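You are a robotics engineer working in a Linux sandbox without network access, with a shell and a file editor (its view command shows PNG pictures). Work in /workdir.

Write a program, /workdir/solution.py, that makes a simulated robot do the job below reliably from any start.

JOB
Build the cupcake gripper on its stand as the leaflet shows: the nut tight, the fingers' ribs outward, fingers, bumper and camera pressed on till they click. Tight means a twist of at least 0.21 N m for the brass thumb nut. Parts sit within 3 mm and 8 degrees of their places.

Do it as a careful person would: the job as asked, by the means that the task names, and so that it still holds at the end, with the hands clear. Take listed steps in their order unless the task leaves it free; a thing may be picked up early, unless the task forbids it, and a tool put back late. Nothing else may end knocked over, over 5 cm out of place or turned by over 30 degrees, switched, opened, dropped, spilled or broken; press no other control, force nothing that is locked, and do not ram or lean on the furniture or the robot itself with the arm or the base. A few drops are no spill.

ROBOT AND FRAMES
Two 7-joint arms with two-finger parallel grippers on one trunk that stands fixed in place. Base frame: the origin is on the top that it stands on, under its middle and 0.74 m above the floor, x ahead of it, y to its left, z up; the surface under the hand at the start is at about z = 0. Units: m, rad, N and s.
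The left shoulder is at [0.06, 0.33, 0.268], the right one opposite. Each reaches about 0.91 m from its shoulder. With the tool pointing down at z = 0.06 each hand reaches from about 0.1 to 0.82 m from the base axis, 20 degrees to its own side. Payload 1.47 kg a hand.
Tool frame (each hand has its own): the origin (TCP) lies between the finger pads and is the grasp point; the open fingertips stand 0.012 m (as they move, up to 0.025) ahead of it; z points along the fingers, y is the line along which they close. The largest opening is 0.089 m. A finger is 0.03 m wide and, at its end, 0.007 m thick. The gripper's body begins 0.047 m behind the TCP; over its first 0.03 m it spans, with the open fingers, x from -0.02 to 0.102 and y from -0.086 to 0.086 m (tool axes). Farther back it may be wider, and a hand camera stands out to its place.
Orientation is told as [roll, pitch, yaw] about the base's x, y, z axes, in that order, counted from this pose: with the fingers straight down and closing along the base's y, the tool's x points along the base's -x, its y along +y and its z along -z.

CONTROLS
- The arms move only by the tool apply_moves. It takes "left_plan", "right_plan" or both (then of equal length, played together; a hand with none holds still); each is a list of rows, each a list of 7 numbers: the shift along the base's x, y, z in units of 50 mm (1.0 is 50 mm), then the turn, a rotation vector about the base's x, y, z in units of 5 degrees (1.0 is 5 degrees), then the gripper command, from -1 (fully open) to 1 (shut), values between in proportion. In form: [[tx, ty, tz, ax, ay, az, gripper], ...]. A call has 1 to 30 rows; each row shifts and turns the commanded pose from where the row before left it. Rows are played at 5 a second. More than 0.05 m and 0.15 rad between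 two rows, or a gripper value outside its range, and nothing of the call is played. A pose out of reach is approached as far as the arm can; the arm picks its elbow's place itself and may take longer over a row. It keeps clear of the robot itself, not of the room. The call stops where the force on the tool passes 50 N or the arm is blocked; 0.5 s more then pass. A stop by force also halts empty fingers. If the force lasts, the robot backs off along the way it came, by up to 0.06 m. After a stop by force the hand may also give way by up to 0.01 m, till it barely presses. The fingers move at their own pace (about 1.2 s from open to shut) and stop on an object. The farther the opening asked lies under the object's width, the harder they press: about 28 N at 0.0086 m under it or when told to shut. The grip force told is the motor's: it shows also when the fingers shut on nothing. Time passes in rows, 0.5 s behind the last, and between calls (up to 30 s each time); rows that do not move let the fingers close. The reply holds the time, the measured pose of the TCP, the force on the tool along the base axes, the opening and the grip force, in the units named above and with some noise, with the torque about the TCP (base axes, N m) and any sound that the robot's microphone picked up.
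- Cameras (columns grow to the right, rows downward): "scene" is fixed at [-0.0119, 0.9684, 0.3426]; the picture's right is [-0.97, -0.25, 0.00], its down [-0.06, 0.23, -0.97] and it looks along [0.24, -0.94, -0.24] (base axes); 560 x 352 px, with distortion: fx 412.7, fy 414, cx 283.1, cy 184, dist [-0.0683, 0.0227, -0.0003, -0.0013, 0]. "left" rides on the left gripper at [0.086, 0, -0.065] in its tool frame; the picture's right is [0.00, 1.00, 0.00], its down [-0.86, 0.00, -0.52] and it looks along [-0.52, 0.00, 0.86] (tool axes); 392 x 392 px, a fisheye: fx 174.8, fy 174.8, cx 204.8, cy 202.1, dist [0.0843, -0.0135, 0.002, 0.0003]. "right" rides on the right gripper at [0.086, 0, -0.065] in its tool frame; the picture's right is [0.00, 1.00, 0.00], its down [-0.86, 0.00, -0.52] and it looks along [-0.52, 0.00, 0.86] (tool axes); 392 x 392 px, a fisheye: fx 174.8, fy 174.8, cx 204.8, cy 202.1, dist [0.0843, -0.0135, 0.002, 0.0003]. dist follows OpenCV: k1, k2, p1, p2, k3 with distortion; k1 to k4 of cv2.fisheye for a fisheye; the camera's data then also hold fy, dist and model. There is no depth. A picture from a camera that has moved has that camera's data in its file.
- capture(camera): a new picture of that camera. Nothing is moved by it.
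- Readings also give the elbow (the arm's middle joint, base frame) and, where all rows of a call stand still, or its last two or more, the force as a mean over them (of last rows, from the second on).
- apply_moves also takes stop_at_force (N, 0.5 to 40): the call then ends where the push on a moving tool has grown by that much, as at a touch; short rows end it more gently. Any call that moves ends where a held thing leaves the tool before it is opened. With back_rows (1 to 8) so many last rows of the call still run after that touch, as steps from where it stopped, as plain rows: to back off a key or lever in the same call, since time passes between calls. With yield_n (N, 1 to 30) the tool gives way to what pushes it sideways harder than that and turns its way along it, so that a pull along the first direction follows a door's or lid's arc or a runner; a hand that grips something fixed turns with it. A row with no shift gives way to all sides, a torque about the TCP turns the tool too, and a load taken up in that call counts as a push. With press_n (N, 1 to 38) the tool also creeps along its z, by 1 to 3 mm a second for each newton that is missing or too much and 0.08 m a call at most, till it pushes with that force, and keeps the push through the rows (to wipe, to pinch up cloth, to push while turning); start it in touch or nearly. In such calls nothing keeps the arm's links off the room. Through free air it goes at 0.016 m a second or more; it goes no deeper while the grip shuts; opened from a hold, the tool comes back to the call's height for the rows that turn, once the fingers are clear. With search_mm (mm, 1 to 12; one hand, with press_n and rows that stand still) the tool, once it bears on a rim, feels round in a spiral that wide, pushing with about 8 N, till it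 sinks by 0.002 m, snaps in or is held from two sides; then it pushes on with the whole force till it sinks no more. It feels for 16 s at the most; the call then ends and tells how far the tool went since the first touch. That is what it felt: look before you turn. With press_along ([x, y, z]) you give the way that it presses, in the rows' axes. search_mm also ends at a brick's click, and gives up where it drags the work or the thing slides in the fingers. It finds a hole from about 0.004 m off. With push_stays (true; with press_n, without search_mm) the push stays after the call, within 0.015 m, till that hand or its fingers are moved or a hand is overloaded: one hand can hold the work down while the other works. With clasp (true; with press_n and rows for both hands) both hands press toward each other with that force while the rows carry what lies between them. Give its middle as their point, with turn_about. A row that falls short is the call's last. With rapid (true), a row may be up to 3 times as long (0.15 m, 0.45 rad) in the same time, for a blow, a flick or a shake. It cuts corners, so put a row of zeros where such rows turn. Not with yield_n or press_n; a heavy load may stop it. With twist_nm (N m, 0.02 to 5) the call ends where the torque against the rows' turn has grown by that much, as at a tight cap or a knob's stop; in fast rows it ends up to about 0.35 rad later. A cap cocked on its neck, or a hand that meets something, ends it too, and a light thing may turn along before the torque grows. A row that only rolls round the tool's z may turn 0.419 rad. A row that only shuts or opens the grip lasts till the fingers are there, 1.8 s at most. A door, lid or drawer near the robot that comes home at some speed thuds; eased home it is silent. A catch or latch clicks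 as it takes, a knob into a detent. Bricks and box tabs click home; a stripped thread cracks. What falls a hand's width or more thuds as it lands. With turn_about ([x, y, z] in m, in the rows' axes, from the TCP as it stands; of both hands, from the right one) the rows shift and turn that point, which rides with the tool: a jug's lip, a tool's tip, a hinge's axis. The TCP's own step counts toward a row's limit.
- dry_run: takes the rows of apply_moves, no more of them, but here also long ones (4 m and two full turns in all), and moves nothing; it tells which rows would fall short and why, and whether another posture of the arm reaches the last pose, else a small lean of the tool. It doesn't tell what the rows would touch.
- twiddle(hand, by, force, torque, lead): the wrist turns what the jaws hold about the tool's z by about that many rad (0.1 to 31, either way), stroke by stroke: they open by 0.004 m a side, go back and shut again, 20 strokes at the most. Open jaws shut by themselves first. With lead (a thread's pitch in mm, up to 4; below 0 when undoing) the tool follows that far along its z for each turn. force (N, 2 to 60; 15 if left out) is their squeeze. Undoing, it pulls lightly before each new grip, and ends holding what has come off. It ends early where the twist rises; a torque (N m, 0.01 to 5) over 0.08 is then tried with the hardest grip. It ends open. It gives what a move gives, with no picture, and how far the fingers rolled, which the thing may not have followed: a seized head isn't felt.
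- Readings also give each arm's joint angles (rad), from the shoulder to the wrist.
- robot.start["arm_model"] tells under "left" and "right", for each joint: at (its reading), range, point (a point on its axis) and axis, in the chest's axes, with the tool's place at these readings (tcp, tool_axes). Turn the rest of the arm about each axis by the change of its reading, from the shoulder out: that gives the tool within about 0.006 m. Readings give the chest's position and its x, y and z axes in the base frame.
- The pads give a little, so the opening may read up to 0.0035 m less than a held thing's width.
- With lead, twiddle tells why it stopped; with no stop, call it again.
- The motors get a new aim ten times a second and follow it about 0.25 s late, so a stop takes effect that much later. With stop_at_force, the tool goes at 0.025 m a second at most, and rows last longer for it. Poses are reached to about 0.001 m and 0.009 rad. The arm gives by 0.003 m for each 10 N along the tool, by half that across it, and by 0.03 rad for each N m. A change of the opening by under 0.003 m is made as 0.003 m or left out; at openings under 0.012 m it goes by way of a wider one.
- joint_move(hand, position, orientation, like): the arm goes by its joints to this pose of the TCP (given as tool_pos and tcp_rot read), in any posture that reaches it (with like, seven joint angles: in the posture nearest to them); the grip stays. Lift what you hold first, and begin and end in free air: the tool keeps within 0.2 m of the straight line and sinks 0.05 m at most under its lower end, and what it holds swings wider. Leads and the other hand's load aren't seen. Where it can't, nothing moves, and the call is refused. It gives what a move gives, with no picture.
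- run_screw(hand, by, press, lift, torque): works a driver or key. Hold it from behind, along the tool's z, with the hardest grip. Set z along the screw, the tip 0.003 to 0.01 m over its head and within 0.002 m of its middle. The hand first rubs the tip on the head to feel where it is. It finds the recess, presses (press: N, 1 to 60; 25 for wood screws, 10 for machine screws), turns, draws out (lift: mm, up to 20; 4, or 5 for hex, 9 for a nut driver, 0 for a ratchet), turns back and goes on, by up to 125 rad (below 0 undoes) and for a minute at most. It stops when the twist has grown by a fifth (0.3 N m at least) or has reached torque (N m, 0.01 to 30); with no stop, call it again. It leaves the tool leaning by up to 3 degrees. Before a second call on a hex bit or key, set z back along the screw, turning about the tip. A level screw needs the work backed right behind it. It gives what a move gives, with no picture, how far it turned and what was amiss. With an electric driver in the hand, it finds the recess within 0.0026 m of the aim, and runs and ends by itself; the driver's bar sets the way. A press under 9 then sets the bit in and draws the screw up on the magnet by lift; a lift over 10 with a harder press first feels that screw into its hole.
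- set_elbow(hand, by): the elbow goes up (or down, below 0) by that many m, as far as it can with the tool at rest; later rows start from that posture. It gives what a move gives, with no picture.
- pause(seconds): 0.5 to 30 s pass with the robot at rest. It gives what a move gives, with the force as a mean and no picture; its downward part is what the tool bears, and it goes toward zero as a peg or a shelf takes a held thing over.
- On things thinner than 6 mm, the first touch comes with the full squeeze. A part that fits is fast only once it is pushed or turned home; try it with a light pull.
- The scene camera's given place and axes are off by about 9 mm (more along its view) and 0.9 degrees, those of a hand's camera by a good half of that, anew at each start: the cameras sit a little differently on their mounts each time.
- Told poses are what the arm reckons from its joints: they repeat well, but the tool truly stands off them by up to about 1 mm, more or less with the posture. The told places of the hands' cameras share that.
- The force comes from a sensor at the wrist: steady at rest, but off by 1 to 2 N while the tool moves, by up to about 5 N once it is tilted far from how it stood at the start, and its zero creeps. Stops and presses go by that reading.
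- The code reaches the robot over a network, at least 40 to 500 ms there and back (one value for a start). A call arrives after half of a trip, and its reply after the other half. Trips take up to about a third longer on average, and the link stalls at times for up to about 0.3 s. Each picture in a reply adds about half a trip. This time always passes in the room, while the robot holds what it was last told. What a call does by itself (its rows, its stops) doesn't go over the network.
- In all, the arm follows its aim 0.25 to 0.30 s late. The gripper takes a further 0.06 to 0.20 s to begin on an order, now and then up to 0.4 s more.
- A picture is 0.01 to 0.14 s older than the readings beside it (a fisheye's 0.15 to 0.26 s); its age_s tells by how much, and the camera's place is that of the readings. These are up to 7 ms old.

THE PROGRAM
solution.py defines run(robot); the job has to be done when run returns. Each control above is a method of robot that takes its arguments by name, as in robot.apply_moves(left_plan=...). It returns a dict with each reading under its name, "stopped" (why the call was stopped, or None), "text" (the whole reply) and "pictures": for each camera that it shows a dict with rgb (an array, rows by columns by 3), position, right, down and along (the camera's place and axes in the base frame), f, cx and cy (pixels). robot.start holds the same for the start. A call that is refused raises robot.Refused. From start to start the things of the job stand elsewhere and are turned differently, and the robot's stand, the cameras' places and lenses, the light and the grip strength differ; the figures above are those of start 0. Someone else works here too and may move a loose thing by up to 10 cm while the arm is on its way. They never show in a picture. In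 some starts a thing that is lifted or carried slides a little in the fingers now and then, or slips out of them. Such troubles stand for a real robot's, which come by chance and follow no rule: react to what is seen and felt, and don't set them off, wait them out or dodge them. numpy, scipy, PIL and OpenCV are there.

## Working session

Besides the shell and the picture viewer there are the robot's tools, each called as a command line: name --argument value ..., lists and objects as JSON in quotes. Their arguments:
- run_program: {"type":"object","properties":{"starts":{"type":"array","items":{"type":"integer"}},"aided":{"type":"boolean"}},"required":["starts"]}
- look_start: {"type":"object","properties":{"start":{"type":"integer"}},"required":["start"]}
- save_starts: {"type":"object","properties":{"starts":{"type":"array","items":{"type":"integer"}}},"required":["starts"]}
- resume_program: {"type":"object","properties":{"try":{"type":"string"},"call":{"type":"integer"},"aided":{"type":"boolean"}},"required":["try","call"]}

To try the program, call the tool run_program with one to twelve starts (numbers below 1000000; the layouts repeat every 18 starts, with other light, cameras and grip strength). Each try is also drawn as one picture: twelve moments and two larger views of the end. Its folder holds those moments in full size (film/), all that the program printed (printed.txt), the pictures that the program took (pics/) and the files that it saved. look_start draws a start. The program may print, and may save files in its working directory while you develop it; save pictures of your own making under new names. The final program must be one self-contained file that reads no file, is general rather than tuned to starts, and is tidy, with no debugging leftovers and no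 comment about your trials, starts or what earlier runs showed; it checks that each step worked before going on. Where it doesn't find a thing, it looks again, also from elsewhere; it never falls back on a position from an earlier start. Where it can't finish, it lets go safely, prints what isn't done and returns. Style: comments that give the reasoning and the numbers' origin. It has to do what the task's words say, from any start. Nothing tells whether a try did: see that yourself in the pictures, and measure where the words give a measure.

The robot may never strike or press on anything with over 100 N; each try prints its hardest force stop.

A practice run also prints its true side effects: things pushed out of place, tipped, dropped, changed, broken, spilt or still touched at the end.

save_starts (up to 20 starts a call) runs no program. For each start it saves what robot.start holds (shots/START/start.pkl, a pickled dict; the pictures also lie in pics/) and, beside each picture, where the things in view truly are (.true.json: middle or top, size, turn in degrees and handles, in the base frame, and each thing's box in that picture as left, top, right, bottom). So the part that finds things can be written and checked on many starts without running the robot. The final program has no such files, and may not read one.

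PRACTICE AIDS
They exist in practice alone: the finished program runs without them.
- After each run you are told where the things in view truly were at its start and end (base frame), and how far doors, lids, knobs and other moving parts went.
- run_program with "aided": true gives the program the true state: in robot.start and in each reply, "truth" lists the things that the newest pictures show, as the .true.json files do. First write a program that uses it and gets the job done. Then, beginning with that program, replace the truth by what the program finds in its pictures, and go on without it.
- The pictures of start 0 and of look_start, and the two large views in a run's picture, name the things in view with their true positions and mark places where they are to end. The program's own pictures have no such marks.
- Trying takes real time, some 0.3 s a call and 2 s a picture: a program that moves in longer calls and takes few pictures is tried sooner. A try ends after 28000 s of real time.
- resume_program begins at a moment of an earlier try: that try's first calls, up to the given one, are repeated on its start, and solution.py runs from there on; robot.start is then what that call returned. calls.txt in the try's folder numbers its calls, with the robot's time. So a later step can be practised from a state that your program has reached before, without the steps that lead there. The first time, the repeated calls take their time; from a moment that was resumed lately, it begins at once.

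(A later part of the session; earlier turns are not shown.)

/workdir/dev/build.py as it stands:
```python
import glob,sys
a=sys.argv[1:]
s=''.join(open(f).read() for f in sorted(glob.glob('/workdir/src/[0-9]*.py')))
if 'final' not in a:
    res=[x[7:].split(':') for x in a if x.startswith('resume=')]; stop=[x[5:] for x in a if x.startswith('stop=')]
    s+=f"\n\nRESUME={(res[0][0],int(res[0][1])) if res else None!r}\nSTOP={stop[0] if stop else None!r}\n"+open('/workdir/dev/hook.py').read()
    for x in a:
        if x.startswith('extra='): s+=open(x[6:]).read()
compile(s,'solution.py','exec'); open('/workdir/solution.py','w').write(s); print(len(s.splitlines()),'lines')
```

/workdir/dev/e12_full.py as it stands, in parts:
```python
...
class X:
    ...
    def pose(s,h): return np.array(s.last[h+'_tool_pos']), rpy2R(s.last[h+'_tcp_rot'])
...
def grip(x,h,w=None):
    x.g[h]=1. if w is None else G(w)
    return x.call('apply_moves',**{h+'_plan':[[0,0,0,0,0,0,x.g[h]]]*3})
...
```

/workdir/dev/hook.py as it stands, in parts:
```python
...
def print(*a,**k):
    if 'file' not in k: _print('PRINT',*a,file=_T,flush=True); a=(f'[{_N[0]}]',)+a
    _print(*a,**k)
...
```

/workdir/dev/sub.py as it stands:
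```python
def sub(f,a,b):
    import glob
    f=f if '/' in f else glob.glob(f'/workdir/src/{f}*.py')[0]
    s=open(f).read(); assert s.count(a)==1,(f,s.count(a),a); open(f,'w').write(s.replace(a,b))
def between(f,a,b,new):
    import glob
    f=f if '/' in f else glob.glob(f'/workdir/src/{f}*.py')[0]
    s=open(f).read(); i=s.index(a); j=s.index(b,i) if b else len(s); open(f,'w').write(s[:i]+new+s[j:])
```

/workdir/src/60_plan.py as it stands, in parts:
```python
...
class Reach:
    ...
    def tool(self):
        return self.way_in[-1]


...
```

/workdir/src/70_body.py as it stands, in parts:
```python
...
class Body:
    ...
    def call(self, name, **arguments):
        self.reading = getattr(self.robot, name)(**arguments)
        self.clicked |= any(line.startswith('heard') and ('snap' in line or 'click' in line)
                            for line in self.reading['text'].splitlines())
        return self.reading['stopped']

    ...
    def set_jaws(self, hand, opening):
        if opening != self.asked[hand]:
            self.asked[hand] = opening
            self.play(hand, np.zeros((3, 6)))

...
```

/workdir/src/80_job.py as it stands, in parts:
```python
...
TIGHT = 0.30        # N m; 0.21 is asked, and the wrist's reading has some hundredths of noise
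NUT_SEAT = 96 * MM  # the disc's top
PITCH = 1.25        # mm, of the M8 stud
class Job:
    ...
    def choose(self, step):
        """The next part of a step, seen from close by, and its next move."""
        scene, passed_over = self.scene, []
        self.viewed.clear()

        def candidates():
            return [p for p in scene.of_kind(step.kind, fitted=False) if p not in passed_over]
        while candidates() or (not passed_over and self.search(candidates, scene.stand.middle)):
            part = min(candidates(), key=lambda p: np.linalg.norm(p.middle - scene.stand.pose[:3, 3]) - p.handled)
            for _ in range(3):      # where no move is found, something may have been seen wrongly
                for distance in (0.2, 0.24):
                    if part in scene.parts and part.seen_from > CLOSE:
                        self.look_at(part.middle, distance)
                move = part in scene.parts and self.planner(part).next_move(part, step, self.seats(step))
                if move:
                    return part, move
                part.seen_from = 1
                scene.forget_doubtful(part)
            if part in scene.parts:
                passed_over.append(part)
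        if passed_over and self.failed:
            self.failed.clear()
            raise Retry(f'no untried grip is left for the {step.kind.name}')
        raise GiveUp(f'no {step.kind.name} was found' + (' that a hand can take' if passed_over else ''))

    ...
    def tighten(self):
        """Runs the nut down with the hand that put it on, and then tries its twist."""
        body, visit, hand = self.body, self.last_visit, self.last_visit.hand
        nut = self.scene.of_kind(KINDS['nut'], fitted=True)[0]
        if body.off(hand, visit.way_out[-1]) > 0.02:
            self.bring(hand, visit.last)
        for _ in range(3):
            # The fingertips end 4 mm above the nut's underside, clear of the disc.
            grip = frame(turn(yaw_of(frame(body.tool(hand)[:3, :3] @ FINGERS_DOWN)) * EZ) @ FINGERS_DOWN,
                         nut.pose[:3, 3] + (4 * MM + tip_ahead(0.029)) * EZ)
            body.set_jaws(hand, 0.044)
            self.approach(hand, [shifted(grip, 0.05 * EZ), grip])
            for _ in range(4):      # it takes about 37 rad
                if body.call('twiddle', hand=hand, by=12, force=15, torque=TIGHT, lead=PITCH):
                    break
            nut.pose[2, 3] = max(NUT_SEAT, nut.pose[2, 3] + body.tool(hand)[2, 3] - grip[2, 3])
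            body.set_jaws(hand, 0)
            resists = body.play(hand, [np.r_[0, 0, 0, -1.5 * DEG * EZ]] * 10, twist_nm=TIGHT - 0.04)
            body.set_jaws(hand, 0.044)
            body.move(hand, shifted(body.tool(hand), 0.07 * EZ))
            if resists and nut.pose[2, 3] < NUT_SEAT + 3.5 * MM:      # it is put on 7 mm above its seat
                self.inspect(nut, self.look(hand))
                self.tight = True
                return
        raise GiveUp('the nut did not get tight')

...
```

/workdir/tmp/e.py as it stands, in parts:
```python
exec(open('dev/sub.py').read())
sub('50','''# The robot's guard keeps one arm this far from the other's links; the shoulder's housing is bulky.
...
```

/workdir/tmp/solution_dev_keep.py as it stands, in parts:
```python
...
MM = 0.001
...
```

```bash
cd /workdir; grep -H "twist_" runs/02[0346]_*/trace.txt | grep -v "stopped in row [23]" | cut -c1-250; f=$(grep -l "128.2\].*strokes.*stopped" runs/02[0346]_*/trace.txt); echo $f;  grep -B2 -A22 -m1 twidd $f | grep -v "^    ~" | cut -c1-20,45-260
```

```text
runs/023_start29/trace.txt:309 apply r twist_=0.26 n=10 d=[0.0, 0.0, 0.0] g=1.0 p [262.5, 7.6, 122.2] r [0.5, -0.6, -117.3] F [-0.1, 0.8, 0.0] Tz 0.17 w 29.6 27.8
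runs/026_start57/trace.txt:216 apply l twist_=0.26 n=10 d=[0.0, 0.0, 0.0] g=1.0 p [339.8, 70.4, 121.6] r [0.7, 0.4, 127.9] F [-0.2, 0.4, 0.2] Tz 0.09 w 29.3 27.9
runs/026_start59/trace.txt:211 apply l twist_=0.26 n=10 d=[0.0, 0.0, 0.0] g=1.0 p [341.0, -29.6, 121.4] r [0.3, 0.8, -164.7] F [0.2, 0.3, 0.4] Tz -0.14 w 28.1 28.1 head pan, tilt: [0.093, 1.15] stopped in row 8 (left hand): the torque grew by the amo
runs/024_start43/trace.txt
363 apply r stop_a=5 g=0.01 p [570.8, -40.9, 143.8] r [0.0, 0.0, -150.3] F [-0.1, 0.4, 0.0] Tz 0.0 w 45.6 0.0
364 apply r stop_a=5 g=0.01 p [571.8, -40.7, 131.7] r [0.0, -0.1, -150.3] F [0.1, 0.1, 0.1] Tz 0.0 w 45.6 0.0
365 twidd r by=12 fo.25 p [570.2, -41.4, 131.1] r [0.3, -0.2, 61.9] F [0.0, 0.0, 0.1] Tz 0.0 w 42.8 0.1 fingers rolled: 12.008 strokes: 5
366 twidd r by=12 fo.25 p [570.2, -41.4, 130.3] r [-0.2, -0.7, 93.8] F [0.2, 0.0, 0.1] Tz 0.01 w 42.8 0.1 fingers rolled: 12.008 strokes: 5
367 twidd r by=12 fo.25 p [569.8, -41.4, 128.7] r [-1.2, -0.7, 126.1] F [0.3, 0.3, 0.1] Tz 0.01 w 42.8 0.0 fingers rolled: 12.008 strokes: 5
368 twidd r by=12 fo.25 p [570.5, -41.4, 128.2] r [-0.8, 1.0, -154.6] F [0.3, 0.1, 0.1] Tz 0.0 w 42.8 0.1 fingers rolled: 2.566 strokes: 4 stopped: the twist at the wrist rose to the torque asked for
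369 apply r n=3 d=[070.5, -41.3, 128.2] r [-0.8, 1.0, -154.6] F [0.4, 0.5, 0.4] Tz 0.01 w 28.0 27.0
370 apply r twist_=00] g=1.0 p [570.6, -41.2, 128.2] r [-0.7, 1.1, -155.5] F [0.5, 0.4, 0.5] Tz -0.17 w 28.3 26.8 stopped in row 2 (right hand): the torque grew by the amount asked
371 apply r n=3 d=[0570.6, -41.3, 128.1] r [-0.7, 1.1, -154.9] F [0.4, -0.1, 0.2] Tz 0.0 w 43.7 0.2
372 apply r n=6 d=[0[570.0, -41.1, 197.8] r [-0.7, 1.1, -154.9] F [0.4, 0.3, 0.0] Tz -0.01 w 43.7 0.1
373 capture right
INSPECT True nut@[57r0 d0.17 [0.82 0.6 ]  truth[-0.8, -0.0, -3.5] yaw-82.0 tilt0 hub hub@[570.8, -40.0, 73.5] y-1 r0 d0.16  truth[-0.8, -0.0, 0.5] yaw179.0 tilt0
STATE 373 bumper
374 joint l dq=0.15 , -0.0, 1.7, 2.3] p [-238.0, 628.5, 415.2] r [-2.4, 2.0, 84.5] F [-0.2, -0.6, 0.3] Tz 0.01 w 40.0 0.0
375 joint r dq=0.14 0.0, 0.8, -0.4] p [235.0, 58.8, 141.5] r [-0.2, 0.1, -89.9] F [0.4, 0.0, 0.2] Tz 0.0 w 43.7 0.0
376 apply r n=3 d=[0[235.2, 58.9, 141.5] r [-0.2, 0.1, -89.9] F [0.5, -0.3, 0.1] Tz -0.01 w 59.6 0.0
377 capture right
CHOSE bumper@[232.1, right pinch5 lean0 open52 cost0.1/0.2 final=True goal[570.8, -40.0, 114.0] cpu65
378 joint l dq=0.15 , -0.0, 1.7, 2.3] p [-238.0, 628.5, 415.1] r [-2.4, 2.0, 85.0] F [0.3, -0.3, 0.5] Tz 0.01 w 40.0 0.1
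379 joint r dq=0.04 0.0, 0.7, -0.1] p [233.0, 116.8, 87.7] r [0.0, 0.0, -105.2] F [0.1, 0.1, 0.4] Tz 0.0 w 59.6 0.1
380 apply r n=3 d=[0[233.0, 116.6, 87.6] r [0.0, 0.0, -105.1] F [0.5, 0.2, 0.0] Tz 0.0 w 51.5 0.0
381 capture right
382 apply r stop_a=5] g=-0.17 p [233.1, 115.9, 39.3] r [0.1, 0.0, -105.1] F [0.4, 0.2, 0.1] Tz 0.0 w 51.5 0.1
```

```bash
cd /workdir; for x in 023_start29:304:322 026_start57:212:227 026_start59:207:214; do IFS=: read r a b <<< "$x"; awk -v a=$a -v b=$b '$1>=a && $1<=b && $1 ~ /^[0-9]+$/' runs/$r/trace.txt | cut -c1-270 | sed 's/force=15 torque=0.3 lead=1.25//; s/head pan, tilt: [^]]*]//'; echo; done
```

```text
304 twidd r by=12  p [262.1, 6.9, 128.2] r [-0.5, -0.6, 92.0] F [0.2, 0.5, 0.1] Tz 0.0 w 43.2 0.1 fingers rolled: 12.008 strokes: 5
305 twidd r by=12  p [262.4, 7.0, 125.3] r [-0.5, 0.4, 123.8] F [0.3, 0.8, -0.1] Tz -0.01 w 42.4 0.0 fingers rolled: 12.008 strokes: 5
306 twidd r by=12  p [262.9, 7.1, 122.3] r [0.5, 1.1, 156.0] F [0.1, 0.7, 0.0] Tz 0.0 w 42.4 0.1 fingers rolled: 12.008 strokes: 5
307 twidd r by=12  p [262.3, 7.6, 122.5] r [0.8, -0.6, -103.0] F [0.0, 0.7, -0.2] Tz 0.0 w 42.8 0.1 fingers rolled: 2.374 strokes: 4 stopped: the twist at the wrist rose to the torque asked for
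308 apply r n=3 d=[0.0, 0.0, 0.0] g=1.0 p [262.3, 7.6, 122.5] r [0.8, -0.6, -102.6] F [-0.2, 0.8, 0.0] Tz 0.16 w 28.9 28.1
309 apply r twist_=0.26 n=10 d=[0.0, 0.0, 0.0] g=1.0 p [262.5, 7.6, 122.2] r [0.5, -0.6, -117.3] F [-0.1, 0.8, 0.0] Tz 0.17 w 29.6 27.8
310 apply r n=3 d=[0.0, 0.0, 0.0] g=0.01 p [262.4, 7.6, 122.1] r [1.0, -0.4, -117.8] F [0.1, 0.9, -0.2] Tz -0.01 w 44.5 0.2
311 apply r n=6 d=[0.0, 0.0, 70.0] g=0.01 p [262.1, 7.9, 193.0] r [0.9, -0.7, -117.8] F [0.0, 0.7, -0.4] Tz -0.01 w 44.5 0.0
312 apply r stop_a=5 n=5 d=[0.9, 0.1, -56.3] g=0.01 p [262.3, 7.7, 136.2] r [0.0, 0.3, -117.8] F [0.2, 0.6, -0.1] Tz 0.0 w 44.5 0.1
313 apply r stop_a=5 n=2 d=[0.7, 0.3, 0.5] g=0.01 p [263.7, 7.5, 136.2] r [-0.1, -0.4, -117.7] F [0.0, 0.6, -0.2] Tz -0.01 w 44.5 0.1
314 apply r stop_a=5 n=2 d=[-0.7, 0.5, 0.5] g=0.01 p [263.7, 8.5, 137.1] r [0.1, 0.3, -117.7] F [0.3, 0.6, -0.3] Tz -0.01 w 44.5 0.0
315 apply r stop_a=5 n=6 d=[-0.7, -0.5, -12.4] g=0.01 p [262.4, 8.0, 124.4] r [0.0, 0.1, -118.2] F [0.2, 0.7, -0.2] Tz 0.0 w 44.5 0.0
316 apply r stop_a=5 n=2 d=[0.6, 0.0, 0.3] g=0.01 p [262.4, 8.0, 124.4] r [0.0, 0.1, -117.7] F [0.2, 0.5, -0.1] Tz 0.0 w 44.5 0.1
317 apply r stop_a=5 n=2 d=[0.6, 0.0, 0.3] g=0.01 p [263.6, 8.3, 125.7] r [-0.2, -0.5, -117.7] F [0.0, 0.6, 0.0] Tz 0.0 w 44.5 0.2
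318 twidd r by=12  p [263.1, 7.9, 125.1] r [0.0, -0.3, -135.1] F [0.0, 0.9, -0.2] Tz 0.0 w 44.9 0.1 fingers rolled: 0.175 strokes: 2 stopped: the twist at the wrist rose to the torque asked for
319 apply r n=3 d=[0.0, 0.0, 0.0] g=1.0 p [263.1, 7.9, 125.1] r [0.0, -0.3, -135.1] F [0.1, 0.6, -0.2] Tz 0.04 w 28.3 27.5
320 apply r twist_=0.26 n=10 d=[0.0, 0.0, 0.0] g=1.0 p [263.2, 8.0, 125.1] r [0.0, -0.3, -135.4] F [0.2, 1.3, -0.2] Tz -0.12 w 28.3 28.3 stopped in row 2 (right hand): the torque grew by the amount asked
321 apply r n=3 d=[0.0, 0.0, 0.0] g=0.01 p [263.2, 8.0, 125.1] r [0.0, -0.3, -135.4] F [0.0, 0.7, -0.3] Tz 0.0 w 43.6 0.1
322 apply r n=6 d=[0.0, 0.0, 70.0] g=0.01 p [263.4, 7.8, 195.4] r [0.0, -0.3, -135.4] F [0.0, 0.8, -0.4] Tz 0.0 w 43.6 0.1

212 twidd l by=12  p [339.8, 70.2, 126.2] r [-0.5, -0.2, 20.3] F [0.3, 0.5, 0.3] Tz -0.02 w 44.5 0.0 fingers rolled: 12.008 strokes: 5
213 twidd l by=12  p [339.4, 70.0, 122.6] r [-0.1, 0.7, 52.5] F [-0.1, 0.4, 0.1] Tz -0.01 w 44.5 0.0 fingers rolled: 12.008 strokes: 5
214 twidd l by=12  p [339.8, 70.4, 121.8] r [0.8, 0.5, 143.2] F [0.5, 0.6, 0.3] Tz 0.0 w 44.5 0.1 fingers rolled: 2.304 strokes: 3 stopped: the twist at the wrist rose to the torque asked for
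215 apply l n=3 d=[0.0, 0.0, 0.0] g=1.0 p [339.7, 70.4, 121.8] r [0.7, 0.5, 143.0] F [0.3, 0.5, 0.7] Tz 0.07 w 29.6 27.7
216 apply l twist_=0.26 n=10 d=[0.0, 0.0, 0.0] g=1.0 p [339.8, 70.4, 121.6] r [0.7, 0.4, 127.9] F [-0.2, 0.4, 0.2] Tz 0.09 w 29.3 27.9
217 apply l n=3 d=[0.0, 0.0, 0.0] g=0.01 p [339.8, 70.4, 121.5] r [0.7, 0.4, 127.9] F [0.1, 0.3, 0.1] Tz -0.01 w 44.1 0.0
218 apply l n=6 d=[0.0, 0.0, 70.0] g=0.01 p [339.5, 70.5, 192.3] r [0.7, 0.4, 127.9] F [0.4, 0.9, 0.1] Tz -0.02 w 44.1 0.1
219 apply l stop_a=5 n=5 d=[0.5, -1.0, -55.6] g=0.01 p [339.9, 70.0, 136.5] r [0.2, 0.1, 127.9] F [0.7, 0.0, 0.2] Tz 0.0 w 44.1 0.1
220 apply l stop_a=5 n=5 d=[0.1, -0.5, -11.8] g=0.01 p [340.4, 69.8, 124.8] r [0.2, 0.1, 127.9] F [0.0, 0.2, 0.5] Tz 0.01 w 44.1 0.1
221 twidd l by=12  p [340.3, 69.3, 124.7] r [-0.1, 0.0, 117.0] F [0.4, 0.1, 0.8] Tz 0.0 w 43.7 0.1 fingers rolled: 0.017 strokes: 2 stopped: the twist at the wrist rose to the torque asked for
222 apply l n=3 d=[0.0, 0.0, 0.0] g=1.0 p [340.3, 69.3, 124.7] r [-0.1, 0.0, 117.0] F [0.4, 0.2, 0.9] Tz -0.01 w 28.5 28.0
223 apply l twist_=0.26 n=10 d=[0.0, 0.0, 0.0] g=1.0 p [340.3, 69.3, 124.7] r [-0.1, 0.0, 116.3] F [0.5, 0.7, 0.7] Tz -0.21 w 28.5 28.4 stopped in row 3 (left hand): the torque grew by the amount asked
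224 apply l n=3 d=[0.0, 0.0, 0.0] g=0.01 p [340.3, 69.3, 124.7] r [-0.1, 0.0, 116.7] F [0.3, 0.4, 0.4] Tz -0.01 w 43.7 0.1
225 apply l n=6 d=[0.0, 0.0, 70.0] g=0.01 p [339.7, 69.5, 194.6] r [-0.1, 0.0, 116.7] F [0.5, 0.0, 0.3] Tz -0.02 w 43.7 0.0
226 capture left
227 joint l dq=0.02 q=[0.9, -0.3, 0.2, 2.5, 0.1, 0.9, 0.5] p [242.5, 10.7, 172.5] r [0.0, 0.1, 148.6] F [0.8, 0.5, 0.9] Tz -0.01 w 43.7 0.1

207 twidd l by=12  p [340.3, -29.9, 125.5] r [-0.3, -0.9, 19.3] F [-0.1, 0.2, -0.2] Tz 0.0 w 42.3 0.0  fingers rolled: 12.008 strokes: 5
208 twidd l by=12  p [340.2, -29.8, 122.7] r [-0.5, -0.5, 51.8] F [-0.2, 0.1, -0.3] Tz 0.0 w 42.3 0.1  fingers rolled: 12.008 strokes: 5
209 twidd l by=12  p [340.8, -29.5, 121.4] r [0.2, 0.9, -155.1] F [-0.2, 0.0, 0.0] Tz 0.0 w 42.3 0.1  fingers rolled: 2.059 strokes: 4 stopped: the twist at the wrist rose to the torque asked for
210 apply l n=3 d=[0.0, 0.0, 0.0] g=1.0 p [340.9, -29.5, 121.4] r [0.2, 0.9, -155.2] F [0.1, -0.7, 0.1] Tz -0.01 w 28.1 27.4 
211 apply l twist_=0.26 n=10 d=[0.0, 0.0, 0.0] g=1.0 p [341.0, -29.6, 121.4] r [0.3, 0.8, -164.7] F [0.2, 0.3, 0.4] Tz -0.14 w 28.1 28.1  stopped in row 8 (left hand): the torque grew by the amount asked
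212 apply l n=3 d=[0.0, 0.0, 0.0] g=0.01 p [341.0, -29.6, 121.4] r [0.3, 0.8, -164.6] F [-0.2, -0.1, 0.0] Tz 0.0 w 44.4 0.1 
213 apply l n=6 d=[0.0, 0.0, 70.0] g=0.01 p [341.0, -29.8, 191.8] r [0.3, 0.9, -164.6] F [0.0, 0.0, 0.0] Tz 0.0 w 44.4 0.0 
214 capture left
```

```bash
cd /workdir; grep -n "^NUT" -A3 src/20_shapes.py; cat > solution.py <<'EOF'
import numpy as np
def run(robot):
    def show(tag,r):
        t=[t for t in robot.capture(camera='left')['truth'] if 'nut' in t['name'] or 'hub' in t['name']]
        print(tag,'yaw %.1f'%np.degrees(r['left_tcp_rot'][2]),'z %.1f'%(r['left_tool_pos'][2]*1000),'T',r['left_ft_torque'],'F',r['left_contact_force'],'w',r['left_width'],[(x['name'][-3:],x['yaw'],x['centre'][2]) for x in t],r['stopped'] and 'STOP')
    def mv(n,a,g,**k): return robot.apply_moves(left_plan=[[0,0,0,0,0,a/5,g]]*n,**k)
    show('start',robot.start)
    show('shut',mv(3,0,1))
    for i in range(10): show('turn',mv(1,-2,1))
    show('open',mv(3,0,0))
    show('tw',robot.twiddle(hand='left',by=12,force=15,torque=0.3,lead=1.25))
    show('shut',mv(3,0,1))
    for i in range(4): show('turn',mv(1,-1,1))
    show('open',mv(3,0,0))
EOF
```

```text
34:NUT = Shape(rod(9, (0, 6), 'brass'), rod(14.6, (6, 16), 'brass'))
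35-BUMPER = Shape(rod(16, (0, 17), 'green'))
36-CAMERA = Shape(rod(12, (0, 37), 'black'), rod(8.5, (37, 43), 'metal', sides=12),
37-               rod(6, (42.8, 43), 'black', sides=12))       # body, lens ring, glass
```

resume_program --try "026_start57" --call 214 --aided true

```text
start 57: the program ran to its end; ended at 535 s after 39 calls; force stops 0; side effects: none; picture: runs/031_start57/film.png
truly, at the start (base frame, m): orange cross hub middle [0.407, 0.241, 0.008], turned 105.0 degrees; white finger mount middle [0.266, 0.167, 0.019], turned 22.0 degrees; white finger mount middle [0.41, 0.389, 0.019], turned -117.0 degrees; white finger mount middle [0.104, 0.133, 0.019], turned -178.0 degrees; white finger mount middle [0.18, 0.076, 0.019], turned -159.0 degrees; red clamp disc middle [0.248, -0.075, 0.005], turned 20.0 degrees; brass thumb nut middle [0.424, -0.03, 0.008], turned 177.0 degrees; green palm bumper middle [0.123, -0.016, 0.009], turned 80.0 degrees; black camera middle [0.224, 0.014, 0.012], turned -171.0 degrees; blue finger middle [0.212, -0.158, 0.011], turned 64.0 degrees; blue finger middle [0.436, -0.142, 0.011], turned -111.0 degrees; blue finger middle [0.458, 0.069, 0.011], turned -42.0 degrees; blue finger middle [0.34, -0.078, 0.011], turned -179.0 degrees; cupcake gripper leaflet middle [0.609, 0.07, 0.133], turned -90.0 degrees; parts board middle [0.25, 0.305, 0.008], turned -90.0 degrees
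truly, at the end (base frame, m): orange cross hub middle [0.34, 0.07, 0.074], turned 90.0 degrees; white finger mount middle [0.381, 0.07, 0.087], turned 0.0 degrees; white finger mount middle [0.341, 0.029, 0.087], turned -90.0 degrees; white finger mount middle [0.34, 0.112, 0.087], turned 90.0 degrees; white finger mount middle [0.299, 0.071, 0.087], turned -179.0 degrees; red clamp disc middle [0.34, 0.07, 0.091], turned 34.0 degrees; brass thumb nut middle [0.34, 0.07, 0.104], turned 153.0 degrees; green palm bumper middle [0.123, -0.016, 0.009], turned 80.0 degrees; black camera middle [0.224, 0.014, 0.012], turned -171.0 degrees; blue finger middle [0.212, -0.158, 0.011], turned 64.0 degrees; blue finger middle [0.436, -0.142, 0.011], turned -111.0 degrees; blue finger middle [0.458, 0.069, 0.011], turned -42.0 degrees; blue finger middle [0.34, -0.078, 0.011], turned -179.0 degrees; cupcake gripper leaflet middle [0.609, 0.07, 0.133], turned -90.0 degrees; parts board middle [0.25, 0.305, 0.008], turned -90.0 degrees
start yaw 143.2 z 121.8 T [-0.11, 0.07, 0.0] F [0.5, 0.6, 0.3] w 0.0445 [('hub', 90.0, 0.074), ('nut', 157.0, 0.104)] STOP
shut yaw 143.0 z 121.8 T [-0.01, 0.02, 0.01] F [0.4, 0.2, 0.7] w 0.0296 [('hub', 90.0, 0.074), ('nut', 157.0, 0.104)] None
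turn yaw 141.3 z 121.8 T [0.02, 0.07, 0.29] F [0.1, -0.3, 0.2] w 0.0296 [('hub', 90.0, 0.074), ('nut', 157.0, 0.104)] None
turn yaw 139.6 z 121.8 T [0.0, 0.04, 0.26] F [0.4, 0.2, 0.2] w 0.0296 [('hub', 90.0, 0.074), ('nut', 157.0, 0.104)] None
turn yaw 137.3 z 121.7 T [-0.05, 0.08, 0.21] F [-0.1, 0.2, 0.8] w 0.0296 [('hub', 90.0, 0.074), ('nut', 157.0, 0.104)] None
turn yaw 135.3 z 121.7 T [0.0, -0.01, 0.17] F [-0.2, 0.1, 0.7] w 0.0296 [('hub', 90.0, 0.074), ('nut', 156.0, 0.104)] None
turn yaw 133.2 z 121.6 T [-0.08, 0.02, 0.16] F [-0.3, 0.6, 0.4] w 0.0296 [('hub', 90.0, 0.074), ('nut', 156.0, 0.104)] None
turn yaw 131.4 z 121.6 T [0.02, 0.01, 0.14] F [0.3, 0.6, 0.5] w 0.0293 [('hub', 90.0, 0.074), ('nut', 156.0, 0.104)] None
turn yaw 129.3 z 121.6 T [0.06, 0.0, 0.08] F [-0.3, -0.2, 0.1] w 0.0293 [('hub', 90.0, 0.074), ('nut', 156.0, 0.104)] None
turn yaw 127.0 z 121.5 T [0.14, -0.11, 0.05] F [0.1, 0.0, 0.4] w 0.0293 [('hub', 90.0, 0.074), ('nut', 156.0, 0.104)] None
turn yaw 125.0 z 121.5 T [-0.02, -0.04, 0.02] F [-0.3, 0.7, 0.8] w 0.0289 [('hub', 90.0, 0.074), ('nut', 156.0, 0.104)] None
turn yaw 122.9 z 121.5 T [0.02, 0.03, -0.01] F [-0.2, 0.4, 0.5] w 0.0285 [('hub', 90.0, 0.074), ('nut', 156.0, 0.104)] None
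open yaw 122.9 z 121.5 T [-0.03, 0.06, 0.0] F [0.3, 0.2, 0.3] w 0.0445 [('hub', 90.0, 0.074), ('nut', 156.0, 0.104)] None
tw yaw 119.1 z 121.5 T [-0.06, 0.05, 0.0] F [0.3, 0.3, 0.2] w 0.0433 [('hub', 90.0, 0.074), ('nut', 155.0, 0.104)] STOP
shut yaw 119.2 z 121.5 T [-0.07, 0.09, 0.04] F [0.1, 0.2, 0.4] w 0.0281 [('hub', 90.0, 0.074), ('nut', 155.0, 0.104)] None
turn yaw 118.8 z 121.5 T [-0.05, 0.06, 0.33] F [0.1, -0.2, -0.2] w 0.0281 [('hub', 90.0, 0.074), ('nut', 155.0, 0.104)] None
turn yaw 117.8 z 121.5 T [0.0, 0.04, 0.32] F [0.3, -0.1, 0.1] w 0.0281 [('hub', 90.0, 0.074), ('nut', 154.0, 0.104)] None
turn yaw 116.8 z 121.5 T [-0.01, 0.03, 0.37] F [0.1, -0.1, 0.5] w 0.0285 [('hub', 90.0, 0.074), ('nut', 154.0, 0.104)] None
turn yaw 116.0 z 121.5 T [-0.09, 0.06, 0.43] F [-0.1, 0.1, 0.6] w 0.0285 [('hub', 90.0, 0.074), ('nut', 153.0, 0.104)] None
open yaw 115.4 z 121.4 T [-0.05, 0.02, -0.01] F [0.1, 0.2, 0.3] w 0.0445 [('hub', 90.0, 0.074), ('nut', 153.0, 0.104)] None
```

```bash
cd /workdir; export OMP_NUM_THREADS=1; cat > tmp/ed.py <<'EOF'
exec(open('dev/sub.py').read())
sub('80','''            for _ in range(4):      # it takes about 37 rad
                if body.call('twiddle', hand=hand, by=12, force=15, torque=TIGHT, lead=PITCH):
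                    break
            nut.pose[2, 3] = max(NUT_SEAT, nut.pose[2, 3] + body.tool(hand)[2, 3] - grip[2, 3])
            body.set_jaws(hand, 0)
''','''            for _ in range(4):      # the nut is put on 7 mm above its seat: six turns
                if body.call('twiddle', hand=hand, by=12, force=15, torque=TIGHT, lead=PITCH):
                    break
                nut.pose[2, 3] = max(NUT_SEAT, nut.pose[2, 3] - 12 / (2 * np.pi) * PITCH * MM)
            # On a corner of the nut the pads roll off; the next round then takes it by its flats.
            body.set_jaws(hand, 0)
''')
sub('80',"NUT_SEAT + 3.5 * MM:      # it is put on 7 mm above its seat","NUT_SEAT + 3 * MM:        # else it has jammed on its way")
sub('80',"""        for _ in range(3):
            # The fingertips end""","""        for _ in range(4):
            # The fingertips end""")
EOF
python3 tmp/ed.py; python3 dev/build.py
```

```text
2260 lines
```

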